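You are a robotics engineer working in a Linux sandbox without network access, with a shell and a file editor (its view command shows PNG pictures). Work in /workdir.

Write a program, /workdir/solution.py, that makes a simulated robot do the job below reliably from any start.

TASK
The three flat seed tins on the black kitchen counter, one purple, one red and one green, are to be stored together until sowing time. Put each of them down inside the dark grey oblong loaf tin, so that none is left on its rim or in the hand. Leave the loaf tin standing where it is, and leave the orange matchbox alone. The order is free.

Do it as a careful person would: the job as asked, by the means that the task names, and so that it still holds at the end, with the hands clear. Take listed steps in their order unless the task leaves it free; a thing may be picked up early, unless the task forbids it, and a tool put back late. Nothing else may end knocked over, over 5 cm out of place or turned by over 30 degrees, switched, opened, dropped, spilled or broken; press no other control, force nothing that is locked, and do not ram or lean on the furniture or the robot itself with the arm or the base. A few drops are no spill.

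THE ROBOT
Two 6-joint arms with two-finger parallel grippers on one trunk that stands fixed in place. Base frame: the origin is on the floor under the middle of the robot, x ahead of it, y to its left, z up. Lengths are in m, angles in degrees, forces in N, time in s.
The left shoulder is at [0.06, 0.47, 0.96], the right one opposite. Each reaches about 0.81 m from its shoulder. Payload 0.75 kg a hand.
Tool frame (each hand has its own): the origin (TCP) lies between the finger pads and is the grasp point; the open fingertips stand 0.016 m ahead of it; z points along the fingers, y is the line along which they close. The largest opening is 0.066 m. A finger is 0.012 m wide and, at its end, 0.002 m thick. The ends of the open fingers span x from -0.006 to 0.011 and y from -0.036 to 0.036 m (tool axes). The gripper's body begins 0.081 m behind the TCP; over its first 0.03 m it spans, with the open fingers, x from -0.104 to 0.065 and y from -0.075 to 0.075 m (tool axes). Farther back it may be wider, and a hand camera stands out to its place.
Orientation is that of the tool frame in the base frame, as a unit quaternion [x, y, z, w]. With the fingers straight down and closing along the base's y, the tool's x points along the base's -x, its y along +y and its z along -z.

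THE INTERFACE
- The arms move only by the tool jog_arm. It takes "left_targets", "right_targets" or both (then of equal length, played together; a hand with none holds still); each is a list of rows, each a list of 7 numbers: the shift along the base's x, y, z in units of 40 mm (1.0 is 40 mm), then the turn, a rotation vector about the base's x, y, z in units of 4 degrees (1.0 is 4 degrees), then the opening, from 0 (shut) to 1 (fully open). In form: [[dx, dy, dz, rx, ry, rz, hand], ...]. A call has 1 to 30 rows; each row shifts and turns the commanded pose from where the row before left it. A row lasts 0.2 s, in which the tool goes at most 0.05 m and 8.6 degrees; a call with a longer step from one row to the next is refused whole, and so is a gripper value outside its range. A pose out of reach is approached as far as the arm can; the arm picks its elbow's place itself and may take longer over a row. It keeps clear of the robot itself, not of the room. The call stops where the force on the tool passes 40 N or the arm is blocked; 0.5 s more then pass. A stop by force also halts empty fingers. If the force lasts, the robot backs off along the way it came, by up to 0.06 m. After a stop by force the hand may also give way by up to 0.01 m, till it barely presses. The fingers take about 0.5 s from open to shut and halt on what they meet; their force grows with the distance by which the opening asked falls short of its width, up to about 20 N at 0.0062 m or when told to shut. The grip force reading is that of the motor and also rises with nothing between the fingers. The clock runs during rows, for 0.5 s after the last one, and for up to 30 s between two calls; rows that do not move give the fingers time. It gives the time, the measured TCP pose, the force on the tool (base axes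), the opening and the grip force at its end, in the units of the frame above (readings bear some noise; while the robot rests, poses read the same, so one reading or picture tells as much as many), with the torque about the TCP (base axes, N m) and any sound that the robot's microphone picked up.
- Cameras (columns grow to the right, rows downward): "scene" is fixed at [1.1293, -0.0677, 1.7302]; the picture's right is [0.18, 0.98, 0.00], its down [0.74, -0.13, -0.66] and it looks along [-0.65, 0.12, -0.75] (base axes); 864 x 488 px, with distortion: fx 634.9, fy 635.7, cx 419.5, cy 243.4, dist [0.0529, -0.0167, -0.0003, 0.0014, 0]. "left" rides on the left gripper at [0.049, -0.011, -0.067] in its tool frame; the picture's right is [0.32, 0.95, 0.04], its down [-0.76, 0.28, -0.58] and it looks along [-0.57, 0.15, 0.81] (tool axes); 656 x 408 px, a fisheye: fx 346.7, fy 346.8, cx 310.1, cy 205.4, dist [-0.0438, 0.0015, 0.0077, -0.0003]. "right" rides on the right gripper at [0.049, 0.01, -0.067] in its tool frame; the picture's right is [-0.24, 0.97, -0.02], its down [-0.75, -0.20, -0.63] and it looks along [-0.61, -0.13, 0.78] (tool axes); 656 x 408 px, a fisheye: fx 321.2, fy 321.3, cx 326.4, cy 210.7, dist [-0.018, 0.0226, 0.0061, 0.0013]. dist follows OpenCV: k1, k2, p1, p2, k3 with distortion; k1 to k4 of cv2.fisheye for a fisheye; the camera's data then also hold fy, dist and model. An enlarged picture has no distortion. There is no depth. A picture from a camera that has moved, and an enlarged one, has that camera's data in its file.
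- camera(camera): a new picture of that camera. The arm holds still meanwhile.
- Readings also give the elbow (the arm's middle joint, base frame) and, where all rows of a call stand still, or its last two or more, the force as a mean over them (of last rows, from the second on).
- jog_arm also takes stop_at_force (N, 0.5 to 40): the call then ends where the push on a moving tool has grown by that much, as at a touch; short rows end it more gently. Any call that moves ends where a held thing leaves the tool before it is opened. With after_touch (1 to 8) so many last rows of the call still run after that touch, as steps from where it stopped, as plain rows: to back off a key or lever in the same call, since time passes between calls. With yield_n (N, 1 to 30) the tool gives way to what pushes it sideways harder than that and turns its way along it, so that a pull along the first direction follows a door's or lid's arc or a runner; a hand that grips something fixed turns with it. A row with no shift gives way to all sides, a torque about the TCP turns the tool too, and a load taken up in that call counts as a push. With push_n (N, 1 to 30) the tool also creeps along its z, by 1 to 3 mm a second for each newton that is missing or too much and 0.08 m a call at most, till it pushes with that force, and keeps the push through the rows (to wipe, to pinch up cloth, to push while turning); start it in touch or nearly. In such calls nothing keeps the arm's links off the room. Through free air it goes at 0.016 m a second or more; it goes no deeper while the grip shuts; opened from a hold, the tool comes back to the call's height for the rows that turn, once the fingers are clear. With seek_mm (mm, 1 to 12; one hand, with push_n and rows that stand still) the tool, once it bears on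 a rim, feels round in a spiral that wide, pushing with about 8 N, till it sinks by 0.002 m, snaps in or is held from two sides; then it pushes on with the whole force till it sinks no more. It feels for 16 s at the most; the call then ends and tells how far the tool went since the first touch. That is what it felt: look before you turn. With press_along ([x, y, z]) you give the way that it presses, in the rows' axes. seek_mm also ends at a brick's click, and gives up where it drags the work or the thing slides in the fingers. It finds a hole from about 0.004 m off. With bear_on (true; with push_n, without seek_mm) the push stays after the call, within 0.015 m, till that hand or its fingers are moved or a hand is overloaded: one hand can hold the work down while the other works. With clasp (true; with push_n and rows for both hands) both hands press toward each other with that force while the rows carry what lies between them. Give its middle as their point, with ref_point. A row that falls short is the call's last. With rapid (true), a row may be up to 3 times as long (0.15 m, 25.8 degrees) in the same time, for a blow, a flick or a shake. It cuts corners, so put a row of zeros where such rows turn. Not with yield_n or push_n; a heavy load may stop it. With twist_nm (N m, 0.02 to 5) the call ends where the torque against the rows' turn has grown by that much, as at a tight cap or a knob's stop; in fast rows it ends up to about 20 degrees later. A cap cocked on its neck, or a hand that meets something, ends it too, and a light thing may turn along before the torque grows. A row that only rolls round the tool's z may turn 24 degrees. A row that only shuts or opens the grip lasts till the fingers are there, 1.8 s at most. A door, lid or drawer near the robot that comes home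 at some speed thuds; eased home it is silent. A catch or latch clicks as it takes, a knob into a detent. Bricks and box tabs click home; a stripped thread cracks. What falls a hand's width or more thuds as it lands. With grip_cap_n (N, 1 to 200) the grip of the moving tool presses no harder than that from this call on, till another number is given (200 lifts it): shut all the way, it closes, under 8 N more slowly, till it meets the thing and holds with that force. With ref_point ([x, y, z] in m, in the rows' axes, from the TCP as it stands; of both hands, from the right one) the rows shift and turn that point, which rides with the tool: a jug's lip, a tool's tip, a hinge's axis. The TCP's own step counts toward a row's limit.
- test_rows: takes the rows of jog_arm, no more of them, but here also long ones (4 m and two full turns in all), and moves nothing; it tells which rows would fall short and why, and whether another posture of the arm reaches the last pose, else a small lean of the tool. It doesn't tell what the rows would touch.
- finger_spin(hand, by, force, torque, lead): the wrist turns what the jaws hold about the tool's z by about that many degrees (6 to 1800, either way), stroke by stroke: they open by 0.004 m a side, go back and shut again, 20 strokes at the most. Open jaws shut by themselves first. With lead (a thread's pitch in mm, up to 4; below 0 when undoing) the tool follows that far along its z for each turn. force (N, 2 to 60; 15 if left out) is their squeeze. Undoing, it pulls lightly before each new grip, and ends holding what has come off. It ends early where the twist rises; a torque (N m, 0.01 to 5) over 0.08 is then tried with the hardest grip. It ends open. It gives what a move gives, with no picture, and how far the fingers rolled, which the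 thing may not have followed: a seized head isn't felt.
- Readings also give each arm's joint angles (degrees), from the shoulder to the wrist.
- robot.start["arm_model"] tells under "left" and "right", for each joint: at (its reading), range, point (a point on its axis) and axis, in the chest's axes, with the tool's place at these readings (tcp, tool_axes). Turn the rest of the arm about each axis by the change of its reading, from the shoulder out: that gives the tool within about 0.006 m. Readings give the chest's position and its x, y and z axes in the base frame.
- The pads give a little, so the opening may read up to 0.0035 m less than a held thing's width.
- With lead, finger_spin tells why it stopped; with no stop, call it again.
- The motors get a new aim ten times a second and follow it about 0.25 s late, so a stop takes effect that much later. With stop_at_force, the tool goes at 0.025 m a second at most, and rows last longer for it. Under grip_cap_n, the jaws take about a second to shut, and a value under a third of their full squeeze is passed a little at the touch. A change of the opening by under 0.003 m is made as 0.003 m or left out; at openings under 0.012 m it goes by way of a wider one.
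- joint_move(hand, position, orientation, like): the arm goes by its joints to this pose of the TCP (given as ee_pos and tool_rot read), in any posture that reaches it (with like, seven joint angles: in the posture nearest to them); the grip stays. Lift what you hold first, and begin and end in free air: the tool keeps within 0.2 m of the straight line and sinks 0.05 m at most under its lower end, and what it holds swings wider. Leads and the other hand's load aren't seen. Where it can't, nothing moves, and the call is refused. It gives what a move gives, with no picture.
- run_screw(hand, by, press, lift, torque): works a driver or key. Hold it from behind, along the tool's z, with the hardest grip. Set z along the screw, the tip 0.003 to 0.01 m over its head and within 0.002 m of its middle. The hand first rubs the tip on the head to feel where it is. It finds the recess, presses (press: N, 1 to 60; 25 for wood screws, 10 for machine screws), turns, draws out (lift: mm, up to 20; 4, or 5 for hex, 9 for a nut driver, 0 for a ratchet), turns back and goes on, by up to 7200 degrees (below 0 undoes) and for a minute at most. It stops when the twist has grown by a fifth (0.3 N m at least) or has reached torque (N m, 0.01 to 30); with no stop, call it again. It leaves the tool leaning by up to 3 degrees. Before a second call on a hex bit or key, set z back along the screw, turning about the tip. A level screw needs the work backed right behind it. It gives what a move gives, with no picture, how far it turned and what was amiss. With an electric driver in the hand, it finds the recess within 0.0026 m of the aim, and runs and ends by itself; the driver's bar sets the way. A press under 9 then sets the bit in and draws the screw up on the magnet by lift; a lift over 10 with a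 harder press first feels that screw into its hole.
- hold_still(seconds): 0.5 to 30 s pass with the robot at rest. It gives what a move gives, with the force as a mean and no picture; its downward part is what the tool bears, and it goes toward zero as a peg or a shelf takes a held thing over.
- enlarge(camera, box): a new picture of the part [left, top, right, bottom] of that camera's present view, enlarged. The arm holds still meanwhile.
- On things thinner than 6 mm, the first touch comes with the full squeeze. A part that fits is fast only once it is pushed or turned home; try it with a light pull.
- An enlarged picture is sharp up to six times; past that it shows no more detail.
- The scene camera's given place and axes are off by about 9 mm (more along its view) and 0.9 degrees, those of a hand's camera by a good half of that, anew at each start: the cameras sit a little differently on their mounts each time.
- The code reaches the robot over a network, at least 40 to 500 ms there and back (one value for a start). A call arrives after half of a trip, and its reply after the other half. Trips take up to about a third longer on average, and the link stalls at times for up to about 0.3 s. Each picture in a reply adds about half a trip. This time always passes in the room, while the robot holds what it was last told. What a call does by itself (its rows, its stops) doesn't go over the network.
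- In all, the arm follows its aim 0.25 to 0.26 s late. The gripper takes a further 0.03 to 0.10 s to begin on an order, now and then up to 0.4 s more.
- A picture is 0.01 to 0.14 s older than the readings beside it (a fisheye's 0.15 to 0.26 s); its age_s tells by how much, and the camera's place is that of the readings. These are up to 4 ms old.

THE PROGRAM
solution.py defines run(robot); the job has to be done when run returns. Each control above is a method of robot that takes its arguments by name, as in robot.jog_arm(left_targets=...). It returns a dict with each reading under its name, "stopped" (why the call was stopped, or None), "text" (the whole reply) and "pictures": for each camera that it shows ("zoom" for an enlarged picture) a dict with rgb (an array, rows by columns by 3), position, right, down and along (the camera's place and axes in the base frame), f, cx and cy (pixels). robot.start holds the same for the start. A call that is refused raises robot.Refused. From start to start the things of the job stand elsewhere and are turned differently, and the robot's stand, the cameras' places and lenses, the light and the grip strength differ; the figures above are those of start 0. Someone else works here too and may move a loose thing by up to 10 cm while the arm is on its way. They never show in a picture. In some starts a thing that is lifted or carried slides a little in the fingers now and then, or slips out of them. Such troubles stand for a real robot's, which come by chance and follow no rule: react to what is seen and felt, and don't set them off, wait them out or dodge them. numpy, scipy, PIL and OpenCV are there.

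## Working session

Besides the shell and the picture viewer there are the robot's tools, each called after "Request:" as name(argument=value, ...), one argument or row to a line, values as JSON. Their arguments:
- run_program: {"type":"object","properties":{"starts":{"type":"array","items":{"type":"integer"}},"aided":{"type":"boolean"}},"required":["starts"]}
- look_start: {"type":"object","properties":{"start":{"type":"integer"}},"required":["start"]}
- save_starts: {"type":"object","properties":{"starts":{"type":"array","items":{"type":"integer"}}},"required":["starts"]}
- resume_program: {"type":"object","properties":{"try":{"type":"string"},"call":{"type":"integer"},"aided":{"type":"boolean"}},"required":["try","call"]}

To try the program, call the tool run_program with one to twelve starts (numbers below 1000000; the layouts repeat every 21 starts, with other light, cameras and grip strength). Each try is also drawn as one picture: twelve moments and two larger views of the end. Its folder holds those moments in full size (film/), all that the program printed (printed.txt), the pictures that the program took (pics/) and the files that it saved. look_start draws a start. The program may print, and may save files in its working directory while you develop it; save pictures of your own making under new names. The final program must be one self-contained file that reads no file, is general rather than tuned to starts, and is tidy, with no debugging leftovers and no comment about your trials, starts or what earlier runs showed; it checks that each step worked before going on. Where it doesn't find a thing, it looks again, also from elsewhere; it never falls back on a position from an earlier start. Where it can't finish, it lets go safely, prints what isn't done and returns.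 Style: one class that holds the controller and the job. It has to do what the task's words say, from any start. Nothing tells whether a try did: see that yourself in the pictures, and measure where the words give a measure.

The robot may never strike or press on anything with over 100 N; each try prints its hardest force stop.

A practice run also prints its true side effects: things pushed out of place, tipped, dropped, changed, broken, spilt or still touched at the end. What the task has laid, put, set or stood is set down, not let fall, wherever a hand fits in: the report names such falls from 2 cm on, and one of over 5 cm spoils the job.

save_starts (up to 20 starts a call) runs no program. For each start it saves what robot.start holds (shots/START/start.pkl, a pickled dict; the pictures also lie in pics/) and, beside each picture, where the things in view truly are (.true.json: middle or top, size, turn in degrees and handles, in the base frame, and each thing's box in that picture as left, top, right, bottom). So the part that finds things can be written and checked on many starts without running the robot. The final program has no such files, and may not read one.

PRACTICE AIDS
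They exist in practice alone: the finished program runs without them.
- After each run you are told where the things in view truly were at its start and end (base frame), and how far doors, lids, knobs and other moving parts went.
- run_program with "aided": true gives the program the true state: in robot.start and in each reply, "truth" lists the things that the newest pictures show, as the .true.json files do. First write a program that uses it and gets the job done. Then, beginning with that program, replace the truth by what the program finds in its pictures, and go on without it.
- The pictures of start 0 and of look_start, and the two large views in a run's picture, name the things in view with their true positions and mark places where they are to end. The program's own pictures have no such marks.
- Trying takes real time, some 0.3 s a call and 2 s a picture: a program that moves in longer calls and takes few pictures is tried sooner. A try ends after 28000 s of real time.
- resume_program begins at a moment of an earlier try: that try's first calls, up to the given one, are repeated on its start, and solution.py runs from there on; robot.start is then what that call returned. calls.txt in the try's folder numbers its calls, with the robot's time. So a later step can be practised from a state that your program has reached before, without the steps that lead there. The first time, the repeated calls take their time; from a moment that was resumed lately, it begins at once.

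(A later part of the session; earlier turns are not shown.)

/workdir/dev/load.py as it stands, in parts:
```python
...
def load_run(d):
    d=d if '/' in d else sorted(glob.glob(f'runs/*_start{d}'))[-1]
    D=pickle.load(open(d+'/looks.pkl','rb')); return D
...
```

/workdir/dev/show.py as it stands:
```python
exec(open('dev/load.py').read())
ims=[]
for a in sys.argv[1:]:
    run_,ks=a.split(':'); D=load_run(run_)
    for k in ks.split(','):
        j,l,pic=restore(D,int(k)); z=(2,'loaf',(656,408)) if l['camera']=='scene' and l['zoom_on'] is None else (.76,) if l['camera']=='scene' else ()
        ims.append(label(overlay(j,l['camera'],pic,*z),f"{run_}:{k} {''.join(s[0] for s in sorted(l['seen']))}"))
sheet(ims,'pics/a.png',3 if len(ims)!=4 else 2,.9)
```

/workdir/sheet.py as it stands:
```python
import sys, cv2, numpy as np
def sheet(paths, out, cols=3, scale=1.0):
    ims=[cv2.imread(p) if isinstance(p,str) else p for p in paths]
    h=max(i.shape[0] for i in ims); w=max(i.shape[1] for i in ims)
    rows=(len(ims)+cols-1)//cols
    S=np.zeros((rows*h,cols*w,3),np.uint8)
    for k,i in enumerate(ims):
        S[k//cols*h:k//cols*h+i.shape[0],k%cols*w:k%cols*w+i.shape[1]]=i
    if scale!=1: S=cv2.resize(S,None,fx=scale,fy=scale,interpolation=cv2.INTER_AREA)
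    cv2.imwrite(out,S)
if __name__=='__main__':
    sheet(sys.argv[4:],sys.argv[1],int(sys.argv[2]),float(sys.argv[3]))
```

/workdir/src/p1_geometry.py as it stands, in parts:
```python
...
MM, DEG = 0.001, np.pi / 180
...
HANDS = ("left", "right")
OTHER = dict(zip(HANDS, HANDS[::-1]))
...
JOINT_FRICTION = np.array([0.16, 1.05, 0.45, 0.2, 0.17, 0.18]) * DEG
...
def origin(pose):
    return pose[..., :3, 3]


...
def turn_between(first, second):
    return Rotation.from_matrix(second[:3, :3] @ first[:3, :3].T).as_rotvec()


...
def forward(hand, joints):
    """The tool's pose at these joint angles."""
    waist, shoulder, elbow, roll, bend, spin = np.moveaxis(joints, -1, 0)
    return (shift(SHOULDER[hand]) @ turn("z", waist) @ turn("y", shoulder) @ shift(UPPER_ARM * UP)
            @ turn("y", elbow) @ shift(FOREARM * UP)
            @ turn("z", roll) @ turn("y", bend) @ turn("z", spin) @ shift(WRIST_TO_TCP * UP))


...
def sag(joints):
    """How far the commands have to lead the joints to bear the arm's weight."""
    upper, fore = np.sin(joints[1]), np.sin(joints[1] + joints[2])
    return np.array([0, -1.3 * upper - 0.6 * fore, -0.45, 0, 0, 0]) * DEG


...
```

Request:
run_program(
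  starts=[42,46,47,48,51,57,58,59,60,61,67,75],
  aided=true,
)

```text
start 42: the program ran to its end; ended at 299 s after 125 calls; force stops 0; side effects: none; picture: runs/019_start42/film.png
truly, at the start (base frame, m): seed tin middle [0.451, -0.245, 0.915], turned 68.0 degrees; loaf tin top [0.619, -0.074, 0.911], turned 168.0 degrees; seed tin middle [0.66, -0.239, 0.915], turned -21.0 degrees; seed tin middle [0.575, 0.086, 0.915], turned -63.0 degrees
truly, at the end (base frame, m): seed tin middle [0.657, -0.086, 0.92], turned -28.0 degrees; loaf tin top [0.617, -0.075, 0.911], turned 168.0 degrees; seed tin middle [0.562, -0.054, 0.92], turned -11.0 degrees; seed tin middle [0.563, -0.055, 0.937], turned -13.0 degrees
truly, parts that move: peninsula second drawer slides from 0 (shut) to 410 (open) mm: 0 at the start, 0 to 0 on the way, 0 at the end
Done: all three seed tins lie inside the loaf tin.
P refound purple 15 @5 stop(stopped in row 8 (right hand): the held thing left the tool; the commanded pose is now the) NOPUT P ok R ok G slide G ok | calls 125 looks 48 clock 298.9 cpu 41

start 46: the program ran to its end; ended at 226 s after 110 calls; force stops 0; side effects: none; picture: runs/019_start46/film.png
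truly, at the start (base frame, m): seed tin middle [0.398, -0.108, 0.914], turned -179.0 degrees; loaf tin top [0.598, 0.004, 0.909], turned 177.0 degrees; seed tin middle [0.618, -0.105, 0.914], turned -97.0 degrees; seed tin middle [0.486, 0.177, 0.914], turned 77.0 degrees; loaf tin middle [0.598, 0.004, 0.941], turned 177.0 degrees
truly, at the end (base frame, m): seed tin middle [0.6, 0.001, 0.937], turned 157.0 degrees; loaf tin top [0.598, 0.002, 0.909], turned 178.0 degrees; seed tin middle [0.571, 0.002, 0.956], turned -32.0 degrees; seed tin middle [0.61, 0.002, 0.919], turned 11.0 degrees; mug middle [0.651, 0.597, 0.949], turned 127.0 degrees
Done: all three seed tins lie inside the loaf tin.
G NOPICK G ok P ok R slide R ok | calls 110 looks 43 clock 225.9 cpu 42

start 47: the program ran to its end; ended at 219 s after 100 calls; force stops 0; side effects: none; picture: runs/019_start47/film.png
truly, at the start (base frame, m): seed tin middle [0.435, -0.168, 0.926], turned 158.0 degrees; loaf tin top [0.568, -0.029, 0.92], turned -178.0 degrees; seed tin middle [0.61, -0.156, 0.926], turned -141.0 degrees; seed tin middle [0.509, 0.106, 0.926], turned 141.0 degrees; loaf tin middle [0.568, -0.029, 0.949], turned -178.0 degrees
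truly, at the end (base frame, m): seed tin middle [0.625, -0.031, 0.929], turned 168.0 degrees; loaf tin top [0.568, -0.029, 0.92], turned -178.0 degrees; seed tin middle [0.512, -0.031, 0.929], turned -2.0 degrees; seed tin middle [0.51, -0.043, 0.949], turned 179.0 degrees
truly, parts that move: peninsula top drawer slides from 0 (shut) to 410 (open) mm: 74.3 at the start, 74.3 to 74.3 on the way, 74.3 at the end
Done: all three seed tins lie inside the loaf tin.
P ok R slide R ok G ok | calls 100 looks 40 clock 218.5 cpu 38

start 48: the program ran to its end; ended at 252 s after 103 calls; force stops 0; side effects: none; picture: runs/019_start48/film.png
truly, at the start (base frame, m): seed tin middle [0.449, -0.133, 0.926], turned -89.0 degrees; loaf tin top [0.58, -0.017, 0.92], turned 176.0 degrees; seed tin middle [0.575, -0.156, 0.926], turned -149.0 degrees; seed tin middle [0.522, 0.106, 0.926], turned -101.0 degrees; loaf tin middle [0.58, -0.017, 0.949], turned 176.0 degrees
truly, at the end (base frame, m): seed tin middle [0.539, -0.015, 0.929], turned -9.0 degrees; loaf tin top [0.579, -0.017, 0.92], turned 176.0 degrees; seed tin middle [0.532, -0.017, 0.948], turned 167.0 degrees; seed tin middle [0.523, -0.019, 0.967], turned -117.0 degrees
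truly, parts that move: peninsula second drawer slides from 0 (shut) to 410 (open) mm: 0 at the start, 0 to 0 on the way, 0 at the end
Done: all three seed tins lie inside the loaf tin.
P refound purple 19 @1 refound red 260 @2 refound red 266 @6 ok R slide R ok G ok | calls 103 looks 40 clock 250.9 cpu 40

start 51: the program ran to its end; ended at 309 s after 172 calls; force stops 1, the hardest at 40 N; side effects: none; picture: runs/019_start51/film.png
truly, at the start (base frame, m): seed tin middle [0.474, -0.179, 0.922], turned -175.0 degrees; loaf tin top [0.624, -0.021, 0.917], turned 175.0 degrees; seed tin middle [0.58, -0.18, 0.922], turned 17.0 degrees; seed tin middle [0.57, 0.129, 0.922], turned -51.0 degrees; loaf tin middle [0.624, -0.021, 0.947], turned 175.0 degrees
truly, at the end (base frame, m): seed tin middle [0.603, -0.022, 0.926], turned -8.0 degrees; loaf tin top [0.624, -0.021, 0.917], turned 174.0 degrees; seed tin middle [0.598, -0.021, 0.944], turned -19.0 degrees; seed tin middle [0.574, -0.023, 0.961], turned -119.0 degrees
truly, parts that move: peninsula second drawer slides from 0 (shut) to 410 (open) mm: 0 at the start, 0 to 0 on the way, 0 at the end
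Done: all three seed tins lie inside the loaf tin.
P ok stop(force) R ok G NOPICK G NOPICK G NOPICK G NOPICK G NOPICK G ok | calls 172 looks 66 clock 308.3 cpu 42

start 57: the program ran to its end; ended at 151 s after 84 calls; force stops 0; side effects: none; picture: runs/019_start57/film.png
truly, at the start (base frame, m): seed tin middle [0.498, 0.123, 0.929], turned 180.0 degrees; loaf tin top [0.571, 0.375, 0.923], turned -3.0 degrees; seed tin middle [0.661, 0.234, 0.929], turned -107.0 degrees; seed tin middle [0.574, 0.502, 0.929], turned 43.0 degrees; loaf tin middle [0.571, 0.375, 0.956], turned -3.0 degrees
truly, at the end (base frame, m): seed tin middle [0.624, 0.374, 0.933], turned -175.0 degrees; loaf tin top [0.569, 0.376, 0.923], turned -3.0 degrees; seed tin middle [0.506, 0.38, 0.933], turned -3.0 degrees; seed tin middle [0.497, 0.378, 0.953], turned -91.0 degrees; loaf tin middle [0.569, 0.376, 0.956], turned -3.0 degrees
Done: all three seed tins lie inside the loaf tin.
P ok R ok G ok | calls 84 looks 37 clock 150.6 cpu 22

start 58: the program ran to its end; ended at 180 s after 98 calls; force stops 4, the hardest at 40 N; side effects: none; picture: runs/019_start58/film.png
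truly, at the start (base frame, m): seed tin middle [0.345, -0.377, 0.909], turned -120.0 degrees; loaf tin top [0.551, -0.246, 0.904], turned -16.0 degrees; seed tin middle [0.567, -0.411, 0.909], turned -21.0 degrees; seed tin middle [0.534, -0.048, 0.909], turned 71.0 degrees; loaf tin middle [0.551, -0.246, 0.935], turned -16.0 degrees
truly, at the end (base frame, m): seed tin middle [0.597, -0.258, 0.913], turned -16.0 degrees; loaf tin top [0.551, -0.246, 0.904], turned -16.0 degrees; seed tin middle [0.504, -0.232, 0.913], turned 164.0 degrees; seed tin middle [0.594, -0.255, 0.932], turned 161.0 degrees; loaf tin middle [0.551, -0.246, 0.935], turned -16.0 degrees
Done: all three seed tins lie inside the loaf tin.
P ok R ok G stop(force) stop(force) stop(force) stop(force) ok | calls 98 looks 38 clock 180.1 cpu 21

start 59: the program ran to its end; ended at 238 s after 108 calls; force stops 2, the hardest at 40 N; side effects: none; picture: runs/019_start59/film.png
truly, at the start (base frame, m): seed tin middle [0.424, -0.182, 0.928], turned 49.0 degrees; loaf tin top [0.512, 0.059, 0.923], turned 177.0 degrees; seed tin middle [0.544, -0.066, 0.928], turned 69.0 degrees; seed tin middle [0.48, 0.206, 0.928], turned -86.0 degrees; loaf tin middle [0.512, 0.059, 0.952], turned 177.0 degrees
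truly, at the end (base frame, m): seed tin middle [0.512, 0.057, 0.932], turned 172.0 degrees; loaf tin top [0.51, 0.06, 0.923], turned 177.0 degrees; seed tin middle [0.47, 0.066, 0.944], turned 172.0 degrees; seed tin middle [0.572, 0.06, 0.932], turned 177.0 degrees; mug middle [0.598, 0.518, 0.963], turned 143.0 degrees
Done: all three seed tins lie inside the loaf tin.
G ok P ok stop(force) R slide R ok stop(force) | calls 108 looks 40 clock 237.7 cpu 41

start 60: the program ran to its end; ended at 170 s after 96 calls; force stops 4, the hardest at 40 N; side effects: none; picture: runs/019_start60/film.png
truly, at the start (base frame, m): seed tin middle [0.434, -0.124, 0.924], turned -50.0 degrees; loaf tin top [0.602, 0.013, 0.919], turned 177.0 degrees; seed tin middle [0.591, -0.156, 0.924], turned -28.0 degrees; seed tin middle [0.499, 0.155, 0.924], turned -177.0 degrees; loaf tin middle [0.602, 0.013, 0.949], turned 177.0 degrees
truly, at the end (base frame, m): seed tin middle [0.599, 0.016, 0.944], turned -12.0 degrees; loaf tin top [0.6, 0.013, 0.919], turned 177.0 degrees; seed tin middle [0.58, 0.016, 0.961], turned -32.0 degrees; seed tin middle [0.615, 0.015, 0.928], turned -168.0 degrees
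truly, parts that move: peninsula second drawer slides from 0 (shut) to 410 (open) mm: 0 at the start, 0 to 0 on the way, 0 at the end
Done: all three seed tins lie inside the loaf tin.
G ok stop(force) stop(force) stop(force) stop(force) P ok R ok | calls 96 looks 37 clock 170.0 cpu 20

start 61: the program ran to its end; ended at 166 s after 91 calls; force stops 0; side effects: none; picture: runs/019_start61/film.png
truly, at the start (base frame, m): seed tin middle [0.365, -0.327, 0.924], turned 101.0 degrees; loaf tin top [0.475, -0.1, 0.918], turned -169.0 degrees; seed tin middle [0.531, -0.267, 0.924], turned 174.0 degrees; seed tin middle [0.436, 0.079, 0.924], turned -97.0 degrees; loaf tin middle [0.475, -0.1, 0.948], turned -169.0 degrees; mug middle [0.667, 0.526, 0.958], turned 128.0 degrees
truly, at the end (base frame, m): seed tin middle [0.53, -0.091, 0.928], turned 5.0 degrees; loaf tin top [0.475, -0.1, 0.918], turned -169.0 degrees; seed tin middle [0.423, -0.113, 0.928], turned -169.0 degrees; seed tin middle [0.429, -0.117, 0.947], turned -168.0 degrees; mug middle [0.667, 0.526, 0.958], turned 128.0 degrees
Done: all three seed tins lie inside the loaf tin.
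P ok R ok G ok | calls 91 looks 37 clock 165.5 cpu 21

start 67: the program ran to its end; ended at 258 s after 111 calls; force stops 0; side effects: none; picture: runs/019_start67/film.png
truly, at the start (base frame, m): seed tin middle [0.398, -0.108, 0.914], turned -179.0 degrees; loaf tin top [0.598, 0.004, 0.909], turned 177.0 degrees; seed tin middle [0.618, -0.105, 0.914], turned -97.0 degrees; seed tin middle [0.486, 0.177, 0.914], turned 77.0 degrees; loaf tin middle [0.598, 0.004, 0.941], turned 177.0 degrees
truly, at the end (base frame, m): seed tin middle [0.564, 0.006, 0.919], turned 164.0 degrees; loaf tin top [0.595, 0.005, 0.909], turned 176.0 degrees; seed tin middle [0.539, 0.006, 0.956], turned -43.0 degrees; seed tin middle [0.56, 0.007, 0.937], turned 8.0 degrees; mug middle [0.651, 0.597, 0.949], turned 127.0 degrees
Done: all three seed tins lie inside the loaf tin.
P ok G ok R slide R slide R ok | calls 111 looks 43 clock 257.6 cpu 55

start 75: the program ran to its end; ended at 293 s after 134 calls; force stops 2, the hardest at 40 N; side effects: seed tin was dropped, not set down; seed tin was let fall 5 cm into its place; picture: runs/019_start75/film.png
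truly, at the start (base frame, m): seed tin middle [0.396, -0.284, 0.918], turned -172.0 degrees; loaf tin top [0.515, -0.041, 0.913], turned -180.0 degrees; seed tin middle [0.558, -0.157, 0.918], turned -103.0 degrees; seed tin middle [0.493, 0.082, 0.918], turned 159.0 degrees; loaf tin middle [0.515, -0.041, 0.945], turned -180.0 degrees; mug middle [0.566, 0.654, 0.953], turned 141.0 degrees
truly, at the end (base frame, m): seed tin middle [0.564, -0.038, 0.922], turned -15.0 degrees; loaf tin top [0.515, -0.041, 0.913], turned -180.0 degrees; seed tin middle [0.444, -0.048, 0.94], turned -171.0 degrees; seed tin middle [0.459, -0.04, 0.922], turned 178.0 degrees; mug middle [0.566, 0.654, 0.953], turned 141.0 degrees
truly, parts that move: peninsula second drawer slides from 0 (shut) to 410 (open) mm: 43.2 at the start, 43.2 to 43.2 on the way, 43.2 at the end
Done: all three seed tins lie inside the loaf tin.
P stop(stopped in row 9 (right hand): the held thing left the tool; the commanded pose is now the) NOPUT stop(force) R stop(force) slide R stop(stopped in row 9 (right hand): the held thing left the tool; the commanded pose is now the) NOPICK R stop(stopped in row 8 (right hand): the held thing left the tool; the commanded pose is now the) NOPICK G ok R ok | calls 134 looks 47 clock 292.0 cpu 45
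```

```bash
cd /workdir && sed -n '/pick True/,/STORE red/p' runs/019_start75/log.txt | head -40 | sed 's/err loaf[^|]*//; s/| tin.*//' | cut -c1-190; echo; sed -n '/STORE green/,$p' runs/019_start51/log.txt | sed 's/err loaf.*| g/   g/; s/| tin.*//' | grep -v "err loaf" | cut -c1-150 | head -64
```

```text
pick True
 look 5 #15 right  ['purple'] p/54/46/13 p/56/44/12 p/54/43/1 p/56/41/1 L/0/0.0/0 t0.2
      | p 2.0 6.1 -0.5 tilt 1 0 
 look 6 #16 scene zoom ['green', 'loaf', 'purple', 'red'] L/80/1.0/1 r/73/62/5 r/72/64/5 p/36/29/4 p/31/29/2 g/64/60/4 g/64/60/4 t0.3
      | p 5.2 9.2 -1.5 tilt 1 1 | r -1.4 2.8 0.3 tilt 0 0 | g 1.5 -3.4 0.3 tilt 0 0 
  put 6.1 -47.8 175.6 28.8 6.7 cost 3 tin z 17 held 2.4 0.2 15.4 pitch 29
   move #18 r z 145 e_tool 1.5 1.8 -1.7 dz 2.7 q [ 35  53  23  20  68 126] F -1.2 -0.4 3.0 gap 54.7 
 look 7 #19 right  ['green', 'loaf', 'purple'] p/27/0/0 p/55/50/0 p/27/0/0 p/55/40/0 g/54/48/1 g/48/46/1 L/37/0.92/4 t0.2
      | p 0.6 0.1 -2.0 tilt 15 16 | g 2.7 -3.5 0.3 tilt 0 0 
 look 8 #20 scene zoom ['green', 'loaf', 'purple', 'red'] L/65/0.98/0 p/50/0/0 p/44/43/0 r/73/65/1 r/73/66/1 g/65/63/0 g/64/63/0 t0.2
      | p 0.1 -0.3 -2.0 tilt 15 16 | r -0.5 2.1 0.3 tilt 0 0 | g 2.7 -3.3 0.3 tilt 0 0 
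  put 5.9 -47.9 175.7 29.0 6.9 cost 3 tin z 17 held 2.0 0.1 15.9 pitch 29
  !! 21 jog_arm stopped in row 9 (right hand): the held thing left the tool; the commanded pose is now the measured one []
   move #22 r z 79 e_tool 0.7 -1.0 -1.3 dz 1.3 q [ 35  60  21  20  71 123] F -9.3 -6.7 -4.6 gap 0.0 STOPPED
stop(stopped in row 9 (right hand): the held thing left the tool; the commanded pose is now the)
put False
   fingers #23 8.0 -> 8.0 0.1 tin 54.2 73.5 18.5
  !! 24 jog_arm stopped in row 6 (right hand): the force on the tool passed its limit at 40 N (the readings are from after the stop); the commanded pose is now the measured one []
   move #25 r z 119 e_tool 1.3 1.4 -2.4 dz 2.9 q [ 35  57  20  20  70 124] F 2.9 1.4 0.9 gap 8.0 STOPPED
stop(force)
   move #26 r z 119 e_tool -3.9 -0.7 3.2 dz -4.9 q [ 35  57  20  20  71 124] F 14.3 8.6 8.6 gap 8.0 
 look 9 #27 scene  ['green', 'loaf', 'purple', 'red'] L/67/1.0/0 r/74/60/0 r/74/60/0 FLAT/r/74/54/0 g/63/47/0 g/63/48/0 FLAT/g/63/44/0 FLAT/p/60/44/0 t0.6
      | r -0.6 2.1 0.3 tilt 0 0 | g 2.7 -3.3 0.3 tilt 0 0 | p -3.4 -1.0 -3.7 tilt 0 0 
STORE red
pick True
 look 27 #88 left  ['green'] g/48/35/1 g/49/46/1 g/48/28/0 g/49/36/0 L/0/0.0/0 t0.1
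      | g 2.7 -1.7 -1.0 tilt 9 9 
 look 28 #89 scene zoom ['green', 'loaf', 'purple', 'red'] L/83/1.0/0 g/29/28/1 g/37/34/1 p/61/57/3 p/62/57/3 p/61/42/0 p/62/42/0 r/75/74/2 r/75/74/2 t0.2
      | g 2.5 -2.8 -1.1 tilt 9 9 | p 3.8 0.0 4.6 tilt 0 2 | r 1.2 4.4 0.3 tilt 0 0 
  put -2.0 56.2 180.0 -27.0 -0.5 cost 0 tin z 14 held 5.1 -0.2 11.6 pitch -27
   move #90 l z 144 e_tool 1.0 1.7 -1.9 dz 1.1 q [-47  52  25 -20  69  42] F -19.1 21.3 -9.0 gap 55.1 
 look 29 #91 left  ['green', 'loaf', 'purple'] g/47/47/0 g/49/48/0 g/47/37/0 g/49/39/0 p/63/49/2 p/57/50/2 p/63/35/1 p/57/36/0 L/31/0.74/5 t0.2
      | g 3.6 0.9 -1.2 tilt 10 11 | p 1.8 0.2 2.4 tilt 0 1 
 look 30 #92 scene zoom ['green', 'loaf', 'purple', 'red'] L/69/1.0/0 g/29/29/0 g/34/34/0 p/61/59/1 p/61/60/1 p/61/42/0 p/61/42/0 r/75/75/0 r/75/75/0 t0.2
      | g 3.3 0.6 -1.0 tilt 10 11 | p 1.9 -0.0 2.5 tilt 0 1 | r 0.0 4.3 0.2 tilt 0 0 
  put -1.2 56.1 180.0 -26.2 -0.6 cost 1 tin z 14 held 5.0 -0.3 11.7 pitch -27
   move #93 l z 77 e_tool -2.7 1.0 -2.2 dz 3.3 q [-47  60  21 -19  74  43] F -21.7 23.8 -8.3 gap 55.1 
 look 31 #94 left  ['green', 'purple'] g/50/36/0 g/49/39/0 g/50/30/0 g/49/31/0 p/40/0/1 p/30/24/1 p/40/0/1 p/30/17/0 L/0/0.0/0 t0.2
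      | g 3.9 -0.5 0.2 tilt 3 3 | p 1.9 -0.1 2.5 tilt 0 1 
 look 32 #95 scene zoom ['green', 'loaf', 'purple', 'red'] L/63/1.0/0 p/61/61/0 p/62/61/0 p/61/43/0 p/62/43/0 g/27/27/1 g/31/29/1 r/75/75/0 r/75/75/0 t0.2

STORE green
   move #62 r z 248 e_tool 3.1 0.8 -2.0 dz 2.0 q [  0 -10  80  -1 109   3] F 2.2 1.6 -6.4 gap 66.0 
   move #63 l z 118 e_tool -0.6 -0.6 2.4 dz -2.1 q [ -27   43   45  -20   64 -106] F -20.2 11.1 -4.8 gap 66.0 
  mount left -0.1 -4.0 1.6 True
 look 25 #64 left  ['green'] g/69/67/0 g/68/67/0 L/0/0.0/0 t0.5
         g 1.3 1.0 1.2 tilt 0 0 
  grip left 0.1 -23.8 0.7 9.6 0.6 cost 10 onward [ 2.  3.  5. 14.  6.  4.  3.]
  grip right -0.9 40.0 -8.6 -8.7 9.4 cost 1835 onward [ 0.  2.  6. 10.  5.  2.  1.]
   move #65 l z 117 e_tool -0.4 -2.1 -0.3 dz 0.8 q [-43  54  23  22  85 -71] F -22.5 22.0 -10.5 gap 66.0 
   move #66 l z 81 e_tool -1.0 -1.3 -1.6 dz 2.0 q [-43  56  25  23  85 -73] F 7.4 -6.2 5.6 gap 66.0 
 look 26 #67 left  ['green'] g/63/63/0 g/65/65/0 L/0/0.0/0 t0.1
         g 1.3 1.0 1.2 tilt 0 0 
   move #68 l z 44 e_tool -2.7 -3.3 -5.3 dz 6.1 q [-42  62  21  22  85 -72] F -25.8 21.2 -6.5 gap 66.0 
   move #69 l z 44 e_tool -4.6 -1.8 -5.3 dz 6.8 q [-42  62  20  22  86 -71] F 0.7 0.0 -3.4 gap 66.0 
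   move #70 l z 44 e_tool -1.7 -3.2 -3.6 dz 4.1 q [-42  62  21  22  85 -72] F 22.1 -19.5 4.8 gap 66.0 
 look 27 #71 left  ['green'] g/60/42/1 g/64/63/1 L/0/0.0/0 t0.1
         g 1.3 0.9 1.2 tilt 0 0 
   move #72 l z 44 e_tool -1.4 -2.9 -2.9 dz 3.4 q [-42  62  21  22  85 -72] F 25.1 -23.8 5.5 gap 66.0 
   move #73 l z 44 e_tool -3.3 0.1 -5.6 dz 6.5 q [-42  62  21  22  87 -72] F -11.3 9.4 -7.4 gap 66.0 
   move #74 l z 44 e_tool -1.3 -1.8 -1.8 dz 2.2 q [-42  62  21  22  86 -72] F 24.1 -23.5 5.4 gap 66.0 
 look 28 #75 left  ['green'] g/62/45/0 g/63/63/0 L/0/0.0/0 t0.1
         g 1.3 0.9 1.2 tilt 0 0 
   move #76 l z 21 e_tool -5.5 -4.1 -7.9 dz 9.5 q [-41  65  17  22  86 -71] F -24.5 20.3 -6.8 gap 66.0 
 look 29 #77 left  ['green'] g/58/38/2 g/61/59/2 L/0/0.0/0 t0.1
         g 0.3 1.9 1.2 tilt 0 0 
pick False
   move #78 l z 117 e_tool -6.5 -2.9 -6.2 dz 8.9 q [-41  58  14  22  86 -68] F 20.3 -18.1 5.1 gap 66.0 
 look 30 #79 scene  ['green', 'loaf', 'purple', 'red'] L/92/1.0/0 r/73/66/0 r/46/0/0 r/73/67/0 r/73/46/0 r/46/0/1 r/73/47/0 p/27/22/0 p/34/26/0 p/27/1
         g 0.0 1.2 1.2 tilt 0 0 
STORE green
   move #80 l z 118 e_tool -0.4 -0.7 0.7 dz -0.6 q [ -27   42   46  -20   63 -115] F 25.2 -13.0 6.3 gap 66.0 
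 look 31 #81 left  ['green'] g/69/67/1 g/69/67/1 L/0/0.0/0 t0.1
         g 0.1 1.2 1.2 tilt 0 0 
  grip left 1.0 -23.9 0.8 9.1 -0.5 cost 10 onward [ 2.  3.  6. 13.  6.  4.  4.]
  grip right -0.5 40.0 -8.6 -8.2 10.6 cost 1887 onward [ 0.  2.  6. 10.  5.  3.  1.]
   move #82 l z 117 e_tool -2.8 -4.3 -5.1 dz 6.4 q [-44  53  25  23  83 -72] F -18.4 19.4 -8.9 gap 66.0 
   move #83 l z 81 e_tool 0.2 -0.6 -1.8 dz 1.6 q [-43  56  26  23  84 -73] F -16.5 14.0 -5.4 gap 66.0 
 look 32 #84 left  ['green'] g/64/63/2 g/64/63/1 L/0/0.0/0 t0.1
         g 0.1 1.1 1.2 tilt 0 0 
   move #85 l z 44 e_tool -1.1 -3.2 -5.3 dz 5.4 q [-42  62  21  22  85 -72] F -10.4 7.9 0.2 gap 66.0 
   move #86 l z 44 e_tool 0.5 -0.3 2.5 dz -2.5 q [-42  63  20  22  86 -71] F -16.6 14.3 -2.9 gap 66.0 
 look 33 #87 left  ['green'] g/62/44/0 g/64/64/0 L/0/0.0/0 t0.1
         g 0.1 1.1 1.2 tilt 0 0 
   move #88 l z 21 e_tool -4.9 -3.7 -6.5 dz 7.9 q [-41  66  16  22  86 -70] F -24.3 20.6 -5.6 gap 66.0 
 look 34 #89 left  ['green'] g/57/38/1 g/59/59/1 L/0/0.0/0 t0.1
         g 0.1 2.1 1.2 tilt 0 0 
   move #90 l z 21 e_tool -7.3 -3.8 -10.8 dz 12.9 q [-41  66  15  22  87 -70] F 18.7 -16.7 4.2 gap 66.0 
 look 35 #91 left  ['green'] g/57/37/3 g/61/58/3 L/0/0.0/0 t0.1
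         g -0.7 2.9 1.2 tilt 0 0 
pick False
   move #92 l z 117 e_tool -8.9 -3.4 -11.9 dz 15.1 q [-41  59  11  22  88 -67] F -8.3 6.1 -7.9 gap 66.0 
 look 36 #93 scene  ['green', 'loaf', 'purple', 'red'] L/92/1.0/0 r/74/67/0 r/73/67/0 r/74/47/0 r/73/47/0 p/25/23/0 p/32/26/0 p/25/16/0 p/32/18/0 g/75
         g 0.1 2.1 1.2 tilt 0 0 
STORE green
   move #94 l z 118 e_tool 1.4 -0.6 0.5 dz 0.5 q [ -27   42   46  -19   62 -117] F 24.6 -12.7 6.4 gap 66.0 
 look 37 #95 left  ['green'] g/68/66/1 g/67/65/1 L/0/0.0/0 t0.1
         g 0.1 2.1 1.2 tilt 0 0 
  grip left 0.4 -23.7 0.8 9.4 -0.1 cost 9 onward [ 2.  3.  5. 13.  6.  4.  3.]
  grip right -0.8 40.0 -8.6 -8.8 11.2 cost 1902 onward [ 0.  2.  5. 11.  5.  2.  1.]
   move #96 l z 118 e_tool -2.1 -2.8 -3.0 dz 4.0 q [-43  53  26  22  82 -71] F -11.0 11.7 -4.5 gap 66.0 
   move #97 l z 81 e_tool -1.7 -2.8 -4.0 dz 4.5 q [-43  56  26  22  83 -72] F -1.6 1.7 3.0 gap 66.0 
 look 38 #98 left  ['green'] g/63/62/2 g/63/62/1 L/0/0.0/0 t0.1
         g 0.2 2.0 1.2 tilt 0 0 
   move #99 l z 44 e_tool -1.3 -3.2 -4.3 dz 4.6 q [-42  62  21  21  85 -70] F -19.1 16.6 -5.2 gap 66.0 
```

```bash
cd /workdir && head -22 runs/019_start48/log.txt | cut -c1-190; sed -n '1,/pick False/p' runs/019_start46/log.txt | cut -c1-170; cat runs/019_start75/calls.txt | sed -n 10,26p | cut -c1-200
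```

```text
 look 0 #3 scene  ['green', 'loaf', 'purple', 'red'] L/92/0.99/0 FLAT/p/67/47/0 FLAT/r/82/47/8 FLAT/g/71/55/3 t2.1
STORE purple
   move #4 r z 120 e_tool -1.4 -0.5 -1.2 dz 0.6 q [ 30  40  46  22 101  48] F -18.8 -11.6 -8.1 gap 66.0 
  mount right 3.4 -2.5 4.5 True
refound purple 19 @1
 look 1 #5 right  ['loaf', 'purple', 'red'] p/73/71/2 r/27/0/0 r/72/70/3 r/71/69/3 L/29/0.72/12 t0.5
      err loaf -4.7 -5.5 9.2 -1.0 size -0.7 -0.3 -1.1 | p 1.9 -0.4 -0.8 tilt 0 0 | r -0.6 0.3 -0.8 tilt 0 0 | tin 56.2 76.6 18.4
  grip left -0.3 40.0 -8.6 14.3 -12.0 cost 514 onward [12. 12. 13. 37. 11.  9.  4.]
  grip right -0.4 28.0 0.0 -0.2 0.1 cost 1 onward [ 5.  3.  5. 16.  2.  0.  2.]
   move #7 r z 115 e_tool -0.1 -0.1 0.2 dz -0.2 q [  52   24   72  -24   68 -125] F 7.7 11.3 0.7 gap 66.0 
   move #8 r z 76 e_tool -2.0 -0.5 2.7 dz -3.3 q [  53   25   78  -25   61 -122] F 1.5 1.7 6.2 gap 66.0 
refound red 260 @2
 look 2 #9 right  ['purple', 'red'] p/73/71/2 p/62/57/1 r/48/0/0 r/22/0/0 r/34/0/0 FLAT/r/48/0/0 ANY/r/48/33/7 L/0/0.0/0 t1.2
      err loaf -4.4 -2.1 6.5 -0.8 size -0.6 -0.2 -1.0 | p 1.8 -0.5 -0.8 tilt 0 0 | r -134.4 -27.0 -7.0 tilt 0 51 | tin 56.2 76.8 18.3
   move #10 r z 39 e_tool 0.7 -1.5 -0.6 dz 0.8 q [  51   30   78  -27   57 -119] F -10.2 -10.4 0.2 gap 66.0 
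 look 3 #11 right  ['purple'] p/74/73/1 p/73/72/1 L/0/0.0/0 t0.1
      err loaf -4.2 -1.9 5.4 -0.8 size -0.3 -0.1 -1.0 | p 1.7 -0.5 -0.8 tilt 0 0 | tin 56.3 76.9 18.3
   move #12 r z 16 e_tool -0.4 2.0 0.4 dz -0.5 q [  49   33   79  -28   54 -119] F -2.2 1.2 4.6 gap 66.0 
 look 4 #13 right  ['purple'] p/66/66/0 p/66/66/0 L/0/0.0/0 t0.1
      err loaf -4.5 -1.7 4.8 -0.8 size 0.1 0.1 -0.9 | p 1.5 -0.7 -0.8 tilt 0 0 | tin 56.5 77.0 18.3
   fingers #14 0.0 -> 56.2 31.8 tin 56.5 77.0 18.3
   move #15 r z 140 e_tool 0.2 -0.1 -0.4 dz 0.5 q [  49   28   61  -22   74 -128] F 0.1 0.4 -9.2 gap 56.2 
 look 0 #3 scene  ['green', 'loaf', 'purple', 'red'] L/92/1.0/0 FLAT/p/73/59/0 FLAT/r/75/62/1 FLAT/g/70/57/1 t1.9
STORE green
   move #4 l z 120 e_tool -0.1 0.5 -0.3 dz 0.1 q [-23  42  46 -31  90 -66] F -20.2 8.4 -8.0 gap 66.0 
  mount left 2.6 3.5 7.5 True
 look 1 #5 left  ['green'] g/63/63/0 g/64/63/0 L/0/0.0/0 t0.4
      err loaf 3.2 8.6 1.7 0.3 size -5.3 -2.5 -2.1 | g 2.9 -2.1 0.2 tilt 0 0 | tin 55.7 76.4 18.4
  grip left -0.5 28.0 -0.0 -0.1 -0.1 cost 1 onward [14. 13. 15. 24.  6.  0.  4.]
  grip right -0.8 40.0 8.6 -14.3 -12.0 cost 3029 onward [65. 66. 66. 44. 44. 35. 27.]
   move #7 l z 120 e_tool -0.4 -0.0 0.2 dz -0.3 q [-40  19  81  15  56 150] F 13.5 -10.3 3.3 gap 66.0 
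   move #8 l z 76 e_tool -1.1 0.7 2.2 dz -2.5 q [-40  21  86  16  48 147] F 1.4 -2.2 6.2 gap 66.0 
 look 2 #9 left  ['green', 'purple'] g/58/53/2 g/33/24/2 p/36/32/3 p/20/18/0 r/23/0/0 L/0/0.0/0 t0.2
      err loaf -1.4 -2.0 5.7 -0.2 size -6.6 -3.3 -2.2 | p 6.0 4.0 0.3 tilt 0 0 | g 3.2 -3.4 0.3 tilt 0 0 | tin 55.4 76.1 18.6
pick False
10 23.3 s camera
11 25.9 s jog_arm
12 26.1 s camera
13 28.0 s jog_arm
14 31.4 s jog_arm
15 31.6 s camera
16 32.1 s enlarge
17 39.6 s jog_arm
18 43.6 s jog_arm
19 43.9 s camera
20 44.5 s enlarge
21 48.6 s jog_arm
22 49.6 s joint_move
23 51.1 s jog_arm
24 53.7 s jog_arm
25 54.7 s joint_move
26 56.1 s jog_arm
```

```bash
cd /workdir && python3 dev/show.py 48:2 75:7,8,9 && cat > dev/t_moves.py <<'EOF'
exec(open('dev/load.py').read())
np.set_printoptions(precision=2,suppress=True,linewidth=220,sign=' ',floatmode='fixed')
D=load_run(sys.argv[1]); a,b=map(int,sys.argv[2:4])
for m in D['moves']:
    if a<=m['n']<=b:
        print(m['n'],m['hand'][0],'el %.0f'%(m['q'][2]/DEG),'q-goal',(m['q']-m['goal'])[:5]/DEG,'cmd-q',(m['cmd'][-1]-m['q'])[:5]/DEG,'h',m['h'][:5].astype(int),'es',m['es'][[1,2,4]]/DEG,'fr',m['fr'][[1,2,4]]/DEG,'e',(m['e']/MM).round().astype(int))
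EOF
python3 dev/t_moves.py 51 60 135
```

```text
62 r el 80 q-goal [ 0.48 -0.95  0.30 -0.13 -0.10] cmd-q [-0.52 -0.98 -0.86  0.15  0.19] h [-1 -1 -1 -1  1] es [-0.09  0.23 -0.22] fr [ 1.47  0.34  0.31] e [-3  1  2]
63 l el 45 q-goal [ 0.28  0.20  0.29 -1.06 -0.59] cmd-q [-0.44 -0.63 -1.19  0.86  0.42] h [-1  1 -1 -1 -1] es [ 0.00  0.00  0.00] fr [ 1.05  0.45  0.17] e [ 1 -1 -2]
65 l el 23 q-goal [ 0.23  1.16 -2.52 -0.96  1.30] cmd-q [-0.53 -1.83  1.47  1.33 -0.97] h [-1  1 -1  1  1] es [-0.08 -0.12  0.24] fr [ 1.03  0.49  0.10] e [ 1 -2  1]
66 l el 25 q-goal [ 0.10  0.44 -1.29 -0.43  0.63] cmd-q [-0.53 -1.48  1.38  1.11 -0.72] h [-1  1  1  1 -1] es [-0.32  0.12 -0.00] fr [ 0.95  0.41  0.09] e [ 1 -1  2]
68 l el 21 q-goal [-0.01  0.09 -1.27 -0.21  0.09] cmd-q [-0.00 -1.42  0.70  0.61 -0.18] h [ 1  1 -1 -1  1] es [-0.49  0.36 -0.24] fr [ 0.90  0.49  0.16] e [ 2 -3  6]
69 l el 20 q-goal [ 0.22  0.31 -1.87 -0.31  0.70] cmd-q [-0.22 -3.47  2.44  1.27 -1.13] h [ 1 -1  1  1 -1] es [-0.53  0.60 -0.28] fr [ 0.89  0.41  0.15] e [ 2  0  7]
70 l el 21 q-goal [-0.08  0.28 -1.23 -0.04  0.12] cmd-q [-0.46 -3.60  2.11  1.17 -0.85] h [-1 -1  1  1 -1] es [-0.65  0.84 -0.52] fr [ 0.93  0.49  0.22] e [ 2 -3  4]
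72 l el 21 q-goal [-0.09  0.14 -0.82  0.03 -0.13] cmd-q [-0.40 -3.61  1.93  1.11 -0.67] h [-1 -1  1  1 -1] es [-0.76  1.00 -0.57] fr [ 0.96  0.56  0.23] e [ 1 -2  3]
73 l el 21 q-goal [ 0.02  0.13 -1.44  0.15  1.09] cmd-q [-0.09 -3.67  2.62  0.98 -1.39] h [ 1 -1  1  1  1] es [-0.82  1.00 -0.51] fr [ 0.98  0.63  0.22] e [ 0  1  6]
74 l el 21 q-goal [ 0.08  0.28 -0.99 -0.31  0.21] cmd-q [-0.16 -3.89  2.24  0.87 -1.11] h [ 1 -1  1 -1 -1] es [-0.87  1.00 -0.75] fr [ 0.99  0.70  0.14] e [ 1 -1  2]
76 l el 17 q-goal [ 0.11  0.10 -1.91 -0.25  0.13] cmd-q [-0.23 -1.83  1.69  0.97 -0.80] h [ 1  1 -1 -1  1] es [-0.98  1.00 -0.84] fr [ 1.03  0.77  0.17] e [ 4 -3 10]
78 l el 14 q-goal [ 0.14  0.87 -3.13  0.14  1.02] cmd-q [-0.32 -4.55  2.97  1.04 -1.76] h [ 1 -1 -1  1  1] es [-1.00  1.00 -0.89] fr [ 1.01  0.70  0.15] e [ 3  0  9]
80 l el 46 q-goal [-0.06 -0.46  1.11  0.12 -1.33] cmd-q [-0.20 -3.10  0.07  0.66  0.25] h [ 1 -1  1 -1 -1] es [-1.00  1.00 -1.00] fr [ 1.09  0.63  0.09] e [ 1  0 -1]
82 l el 25 q-goal [-0.11  0.01 -1.05  0.11 -0.23] cmd-q [-0.42 -1.42  0.80  0.97 -0.44] h [-1  1 -1  1  1] es [-0.82  0.76 -0.76] fr [ 1.03  0.56  0.09] e [ 2 -3  6]
83 l el 26 q-goal [-0.09 -0.07 -0.17 -0.07  0.11] cmd-q [-0.11 -1.39  1.21  0.76 -0.67] h [ 1  1  1 -1  1] es [-0.82  1.00 -0.67] fr [ 1.03  0.49  0.11] e [-1 -1  2]
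85 l el 21 q-goal [-0.19 -0.28 -0.38 -0.05 -0.28] cmd-q [ 0.04 -1.21  0.42  0.78 -0.33] h [ 1  1 -1 -1  1] es [-0.79  1.00 -0.71] fr [ 1.04  0.51  0.10] e [ 0 -3  5]
86 l el 20 q-goal [ 0.13  0.84 -1.24 -0.31  0.71] cmd-q [-0.18 -2.19  2.25  1.06 -1.18] h [ 1  1  1 -1  1] es [-0.68  1.00 -0.60] fr [ 1.07  0.46  0.13] e [ 1  0 -2]
88 l el 16 q-goal [ 0.11  0.29 -2.00 -0.23  0.30] cmd-q [-0.23 -2.00  2.02  1.12 -1.05] h [ 1  1 -1 -1  1] es [-0.92  1.00 -0.84] fr [ 1.00  0.53  0.09] e [ 3 -2  8]
90 l el 15 q-goal [ 0.11  0.36 -3.04 -0.13  0.95] cmd-q [-0.29 -4.11  4.05  1.23 -1.99] h [ 1 -1  1  1 -1] es [-1.00  1.00 -0.96] fr [ 0.97  0.46  0.09] e [ 4 -2 13]
92 l el 11 q-goal [ 0.18  0.78 -4.18 -0.11  1.57] cmd-q [-0.41 -4.47  4.19  1.22 -2.41] h [ 1 -1 -1  1  1] es [-1.00  1.00 -1.00] fr [ 1.01  0.53  0.16] e [  2   0  15]
94 l el 46 q-goal [-0.37 -0.60  1.14  0.61 -1.58] cmd-q [ 0.05 -2.96 -0.13  0.27  0.49] h [ 1 -1  1 -1 -1] es [-1.00  1.00 -1.00] fr [ 1.08  0.46  0.09] e [ 1 -1  0]
96 l el 26 q-goal [ 0.04  0.14 -0.97 -0.13  0.01] cmd-q [-0.48 -1.51  0.89  1.09 -0.68] h [-1  1 -1  1  1] es [-0.77  0.76 -0.76] fr [ 1.01  0.39  0.09] e [ 1 -2  4]
97 l el 26 q-goal [-0.15 -0.16 -0.40  0.15 -0.35] cmd-q [-0.31 -1.34  1.27  0.87 -0.33] h [-1  1  1  1  1] es [-0.82  1.00 -0.76] fr [ 0.99  0.32  0.09] e [ 1 -2  5]
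99 l el 21 q-goal [-0.11  0.17 -1.17 -0.17  0.21] cmd-q [ 0.01 -1.66  1.35  0.72 -0.71] h [ 1  1 -1 -1  1] es [-0.76  1.00 -0.62] fr [ 1.01  0.36  0.13] e [ 1 -3  5]
100 l el 20 q-goal [ 0.02  0.17 -2.18 -0.01  0.79] cmd-q [-0.06 -3.73  3.02  1.00 -1.60] h [ 1 -1  1  1 -1] es [-0.83  1.00 -0.71] fr [ 0.99  0.29  0.10] e [ 2 -2 10]
101 l el 19 q-goal [ 0.22  0.28 -2.58  0.02  0.50] cmd-q [-0.28 -3.93  3.49  0.98 -1.63] h [ 1 -1  1  1 -1] es [-0.89  1.00 -0.95] fr [ 1.01  0.36  0.17] e [ 5 -1 12]
103 l el 21 q-goal [ 0.15  0.26 -1.06 -0.08 -0.28] cmd-q [-0.57 -4.04  2.04  1.07 -0.95] h [-1 -1  1  1 -1] es [-1.00  1.00 -1.00] fr [ 1.05  0.44  0.23] e [ 3 -1  4]
104 l el 21 q-goal [ 0.04 -0.09 -1.16  0.07  0.42] cmd-q [-0.54 -3.73  2.22  0.96 -1.10] h [-1 -1  1  1  1] es [-1.00  1.00 -0.89] fr [ 1.08  0.51  0.20] e [ 2  0  7]
105 l el 21 q-goal [-0.01  0.02 -1.08 -0.10 -0.04] cmd-q [-0.51 -3.80  2.21  1.09 -1.11] h [-1 -1  1  1 -1] es [-0.97  1.00 -1.00] fr [ 1.07  0.58  0.15] e [ 2 -2  6]
107 l el 21 q-goal [-0.03  0.09 -0.98 -0.04 -0.04] cmd-q [-0.20 -3.88  2.18  1.09 -1.09] h [ 1 -1  1  1 -1] es [-0.98  1.00 -0.98] fr [ 1.07  0.65  0.14] e [ 2 -2  5]
108 l el 21 q-goal [ 0.05  0.35 -0.95 -0.04 -0.13] cmd-q [-0.25 -4.17  2.23  1.11 -0.98] h [ 1 -1  1  1 -1] es [-1.00  1.00 -0.97] fr [ 1.08  0.72  0.14] e [ 2 -2  2]
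109 l el 22 q-goal [ 0.06  0.12 -0.63  0.05 -0.06] cmd-q [-0.29 -3.98  1.98  1.04 -0.73] h [ 1 -1  1  1  1] es [-1.00  1.00 -0.92] fr [ 1.12  0.80  0.13] e [ 2 -1  2]
111 l el 13 q-goal [-0.37  0.99 -5.17 -0.16  1.90] cmd-q [ 0.11 -2.64  4.91  0.83 -2.66] h [ 1  1 -1 -1  1] es [-1.00  1.00 -0.89] fr [ 1.14  0.81  0.13] e [ 2 -8 18]
113 l el 9 q-goal [ 0.31  1.54 -5.16 -0.08  1.42] cmd-q [-0.38 -5.29  4.98  1.19 -2.33] h [ 1 -1 -1  1  1] es [-1.00  1.00 -1.00] fr [ 1.06  0.74  0.09] e [  6   0  13]
115 l el 46 q-goal [-0.26 -0.58  1.20  0.15 -1.27] cmd-q [ 0.02 -3.04  0.01  0.63  0.19] h [ 1 -1  1 -1 -1] es [-1.00  1.00 -1.00] fr [ 1.14  0.67  0.09] e [ 0 -1 -1]
117 l el 26 q-goal [-0.07  0.29 -1.55  0.01 -0.09] cmd-q [-0.38 -1.61  1.27  1.10 -0.59] h [-1  1 -1  1  1] es [-0.77  0.76 -0.76] fr [ 1.07  0.59  0.09] e [ 3 -4  7]
118 l el 28 q-goal [-0.11 -0.41  0.24 -0.38 -0.40] cmd-q [-0.31 -1.11  0.83  1.08 -0.22] h [-1  1  1 -1  1] es [-0.89  1.00 -0.72] fr [ 1.03  0.52  0.10] e [-1 -2  3]
120 l el 20 q-goal [ 0.27  0.25 -1.55 -0.24  0.39] cmd-q [-0.32 -1.64  1.52  1.08 -0.81] h [ 1  1 -1 -1  1] es [-0.73  0.90 -0.56] fr [ 1.08  0.49  0.14] e [ 3  0  6]
121 l el 22 q-goal [ 0.03  0.06 -0.41  0.15 -0.23] cmd-q [-0.46 -3.68  1.38  0.98 -0.59] h [-1 -1  1  1 -1] es [-0.83  1.00 -0.72] fr [ 1.05  0.42  0.10] e [ 2 -1  2]
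123 l el 15 q-goal [-0.10  0.55 -2.61  0.13  0.90] cmd-q [-0.10 -2.13  2.69  0.70 -1.44] h [ 1  1 -1 -1  1] es [-0.85  1.00 -0.63] fr [ 1.06  0.47  0.09] e [ 2 -3  9]
125 l el 11 q-goal [ 0.20  1.83 -4.29 -0.01  1.73] cmd-q [-0.35 -5.51  4.44  1.02 -2.51] h [ 1 -1 -1  1  1] es [-1.00  1.00 -0.87] fr [ 0.99  0.40  0.09] e [ 4  0  5]
127 l el 46 q-goal [-0.22 -0.44  0.67  0.23 -1.24] cmd-q [-0.03 -3.10  0.21  0.54  0.15] h [ 1 -1  1 -1 -1] es [-1.00  1.00 -1.00] fr [ 1.06  0.33  0.09] e [ 1 -1  2]
129 l el 26 q-goal [ 0.22  0.38 -1.52 -0.42  0.17] cmd-q [-0.64 -1.81  1.58  1.38 -0.85] h [-1  1 -1  1  1] es [-0.83  0.76 -0.76] fr [ 1.01  0.25  0.09] e [ 3 -1  5]
130 l el 26 q-goal [ 0.02  0.04 -1.16  0.12  0.19] cmd-q [-0.55 -1.71  1.93  1.05 -0.94] h [-1  1  1  1  1] es [-0.98  1.00 -0.83] fr [ 0.97  0.23  0.09] e [ 2 -1  7]
132 l el 21 q-goal [-0.01  0.12 -1.58 -0.09  0.15] cmd-q [-0.19 -1.89  1.83  0.82 -0.97] h [ 1  1 -1 -1  1] es [-0.99  1.00 -0.91] fr [ 0.96  0.30  0.09] e [ 2 -3  7]
133 l el 22 q-goal [ 0.07  0.04 -0.79  0.11 -0.20] cmd-q [-0.26 -3.73  1.56  1.02 -0.69] h [ 1 -1  1  1  1] es [-1.00  1.00 -0.97] fr [ 0.95  0.23  0.09] e [ 3 -1  4]
134 l el 22 q-goal [ 0.08  0.03 -0.82 -0.05 -0.16] cmd-q [-0.31 -3.72  1.67  0.79 -0.62] h [ 1 -1  1 -1  1] es [-1.00  1.00 -0.89] fr [ 0.95  0.30  0.11] e [ 2 -1  4]
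```

View /workdir/pics/a.png

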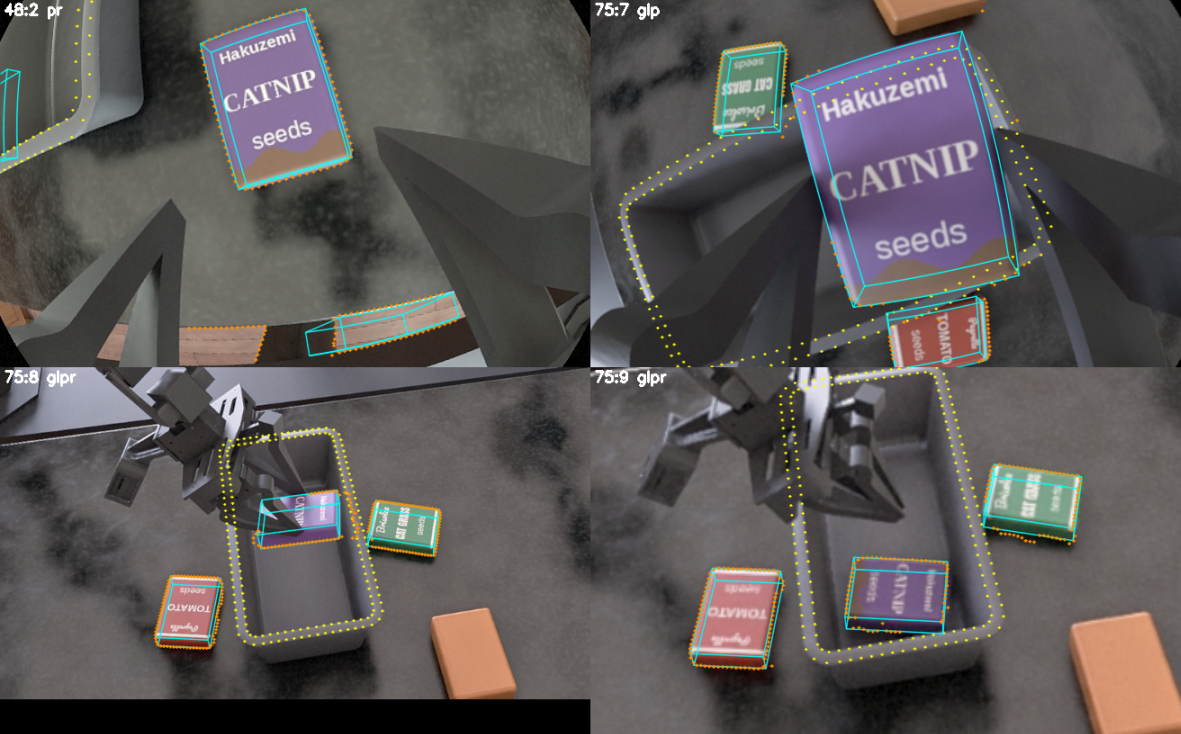

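```bash
cd /workdir && cat > dev/t_offs.py <<'EOF'
exec(open('dev/load.py').read())
np.set_printoptions(precision=2,suppress=True,linewidth=220,sign=' ',floatmode='fixed')
import collections
out=collections.defaultdict(list)
for d in sorted(sum([glob.glob(g) for g in sys.argv[1:]],[])):
    D=load_run(d); state={h:'fresh' for h in HANDS}; acc=collections.defaultdict(list)
    for m in D['moves']:
        h=m['hand']
        if not m['ok']: state[h]='own stop'; state[OTHER[h]]='other stopped'; continue
        A=forward(h,m['cmd'][-1]); B=forward(h,m['q']+sag(m['q'])+JOINT_FRICTION*m['h'])
        acc[h,state[h]].append(np.r_[(origin(B)-origin(A))/MM,turn_between(A,B)/DEG])
    for k,v in acc.items():
        if len(v)>6: out[k].append(np.mean(v,0))
for k in sorted(out): print(k,len(out[k]),'mean',np.mean(out[k],0),'sd',np.std(out[k],0))
EOF
python3 dev/t_offs.py 'runs/017*' 'runs/018*' 'runs/019*'
```

```text
('left', 'fresh') 19 mean [-0.16  0.18  0.81  0.00 -0.07  0.01] sd [ 0.44  0.36  0.75  0.07  0.10  0.05]
('left', 'other stopped') 8 mean [ 1.76 -0.11 -0.52  0.06  0.04 -0.10] sd [ 1.21  0.45  1.40  0.37  0.26  0.14]
('left', 'own stop') 4 mean [ 0.37  0.07 -1.23  0.13  0.06  0.01] sd [ 0.39  0.69  3.27  0.20  0.13  0.05]
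('right', 'fresh') 26 mean [-0.06 -0.05  0.93  0.01 -0.08  0.00] sd [ 0.41  0.51  0.65  0.10  0.08  0.05]
('right', 'other stopped') 4 mean [ 2.68  0.19 -2.17  0.26 -0.00 -0.02] sd [ 0.47  0.36  1.75  0.44  0.29  0.10]
('right', 'own stop') 15 mean [ 0.04  0.06  0.56 -0.00 -0.05  0.02] sd [ 0.37  0.30  0.93  0.09  0.10  0.06]
```

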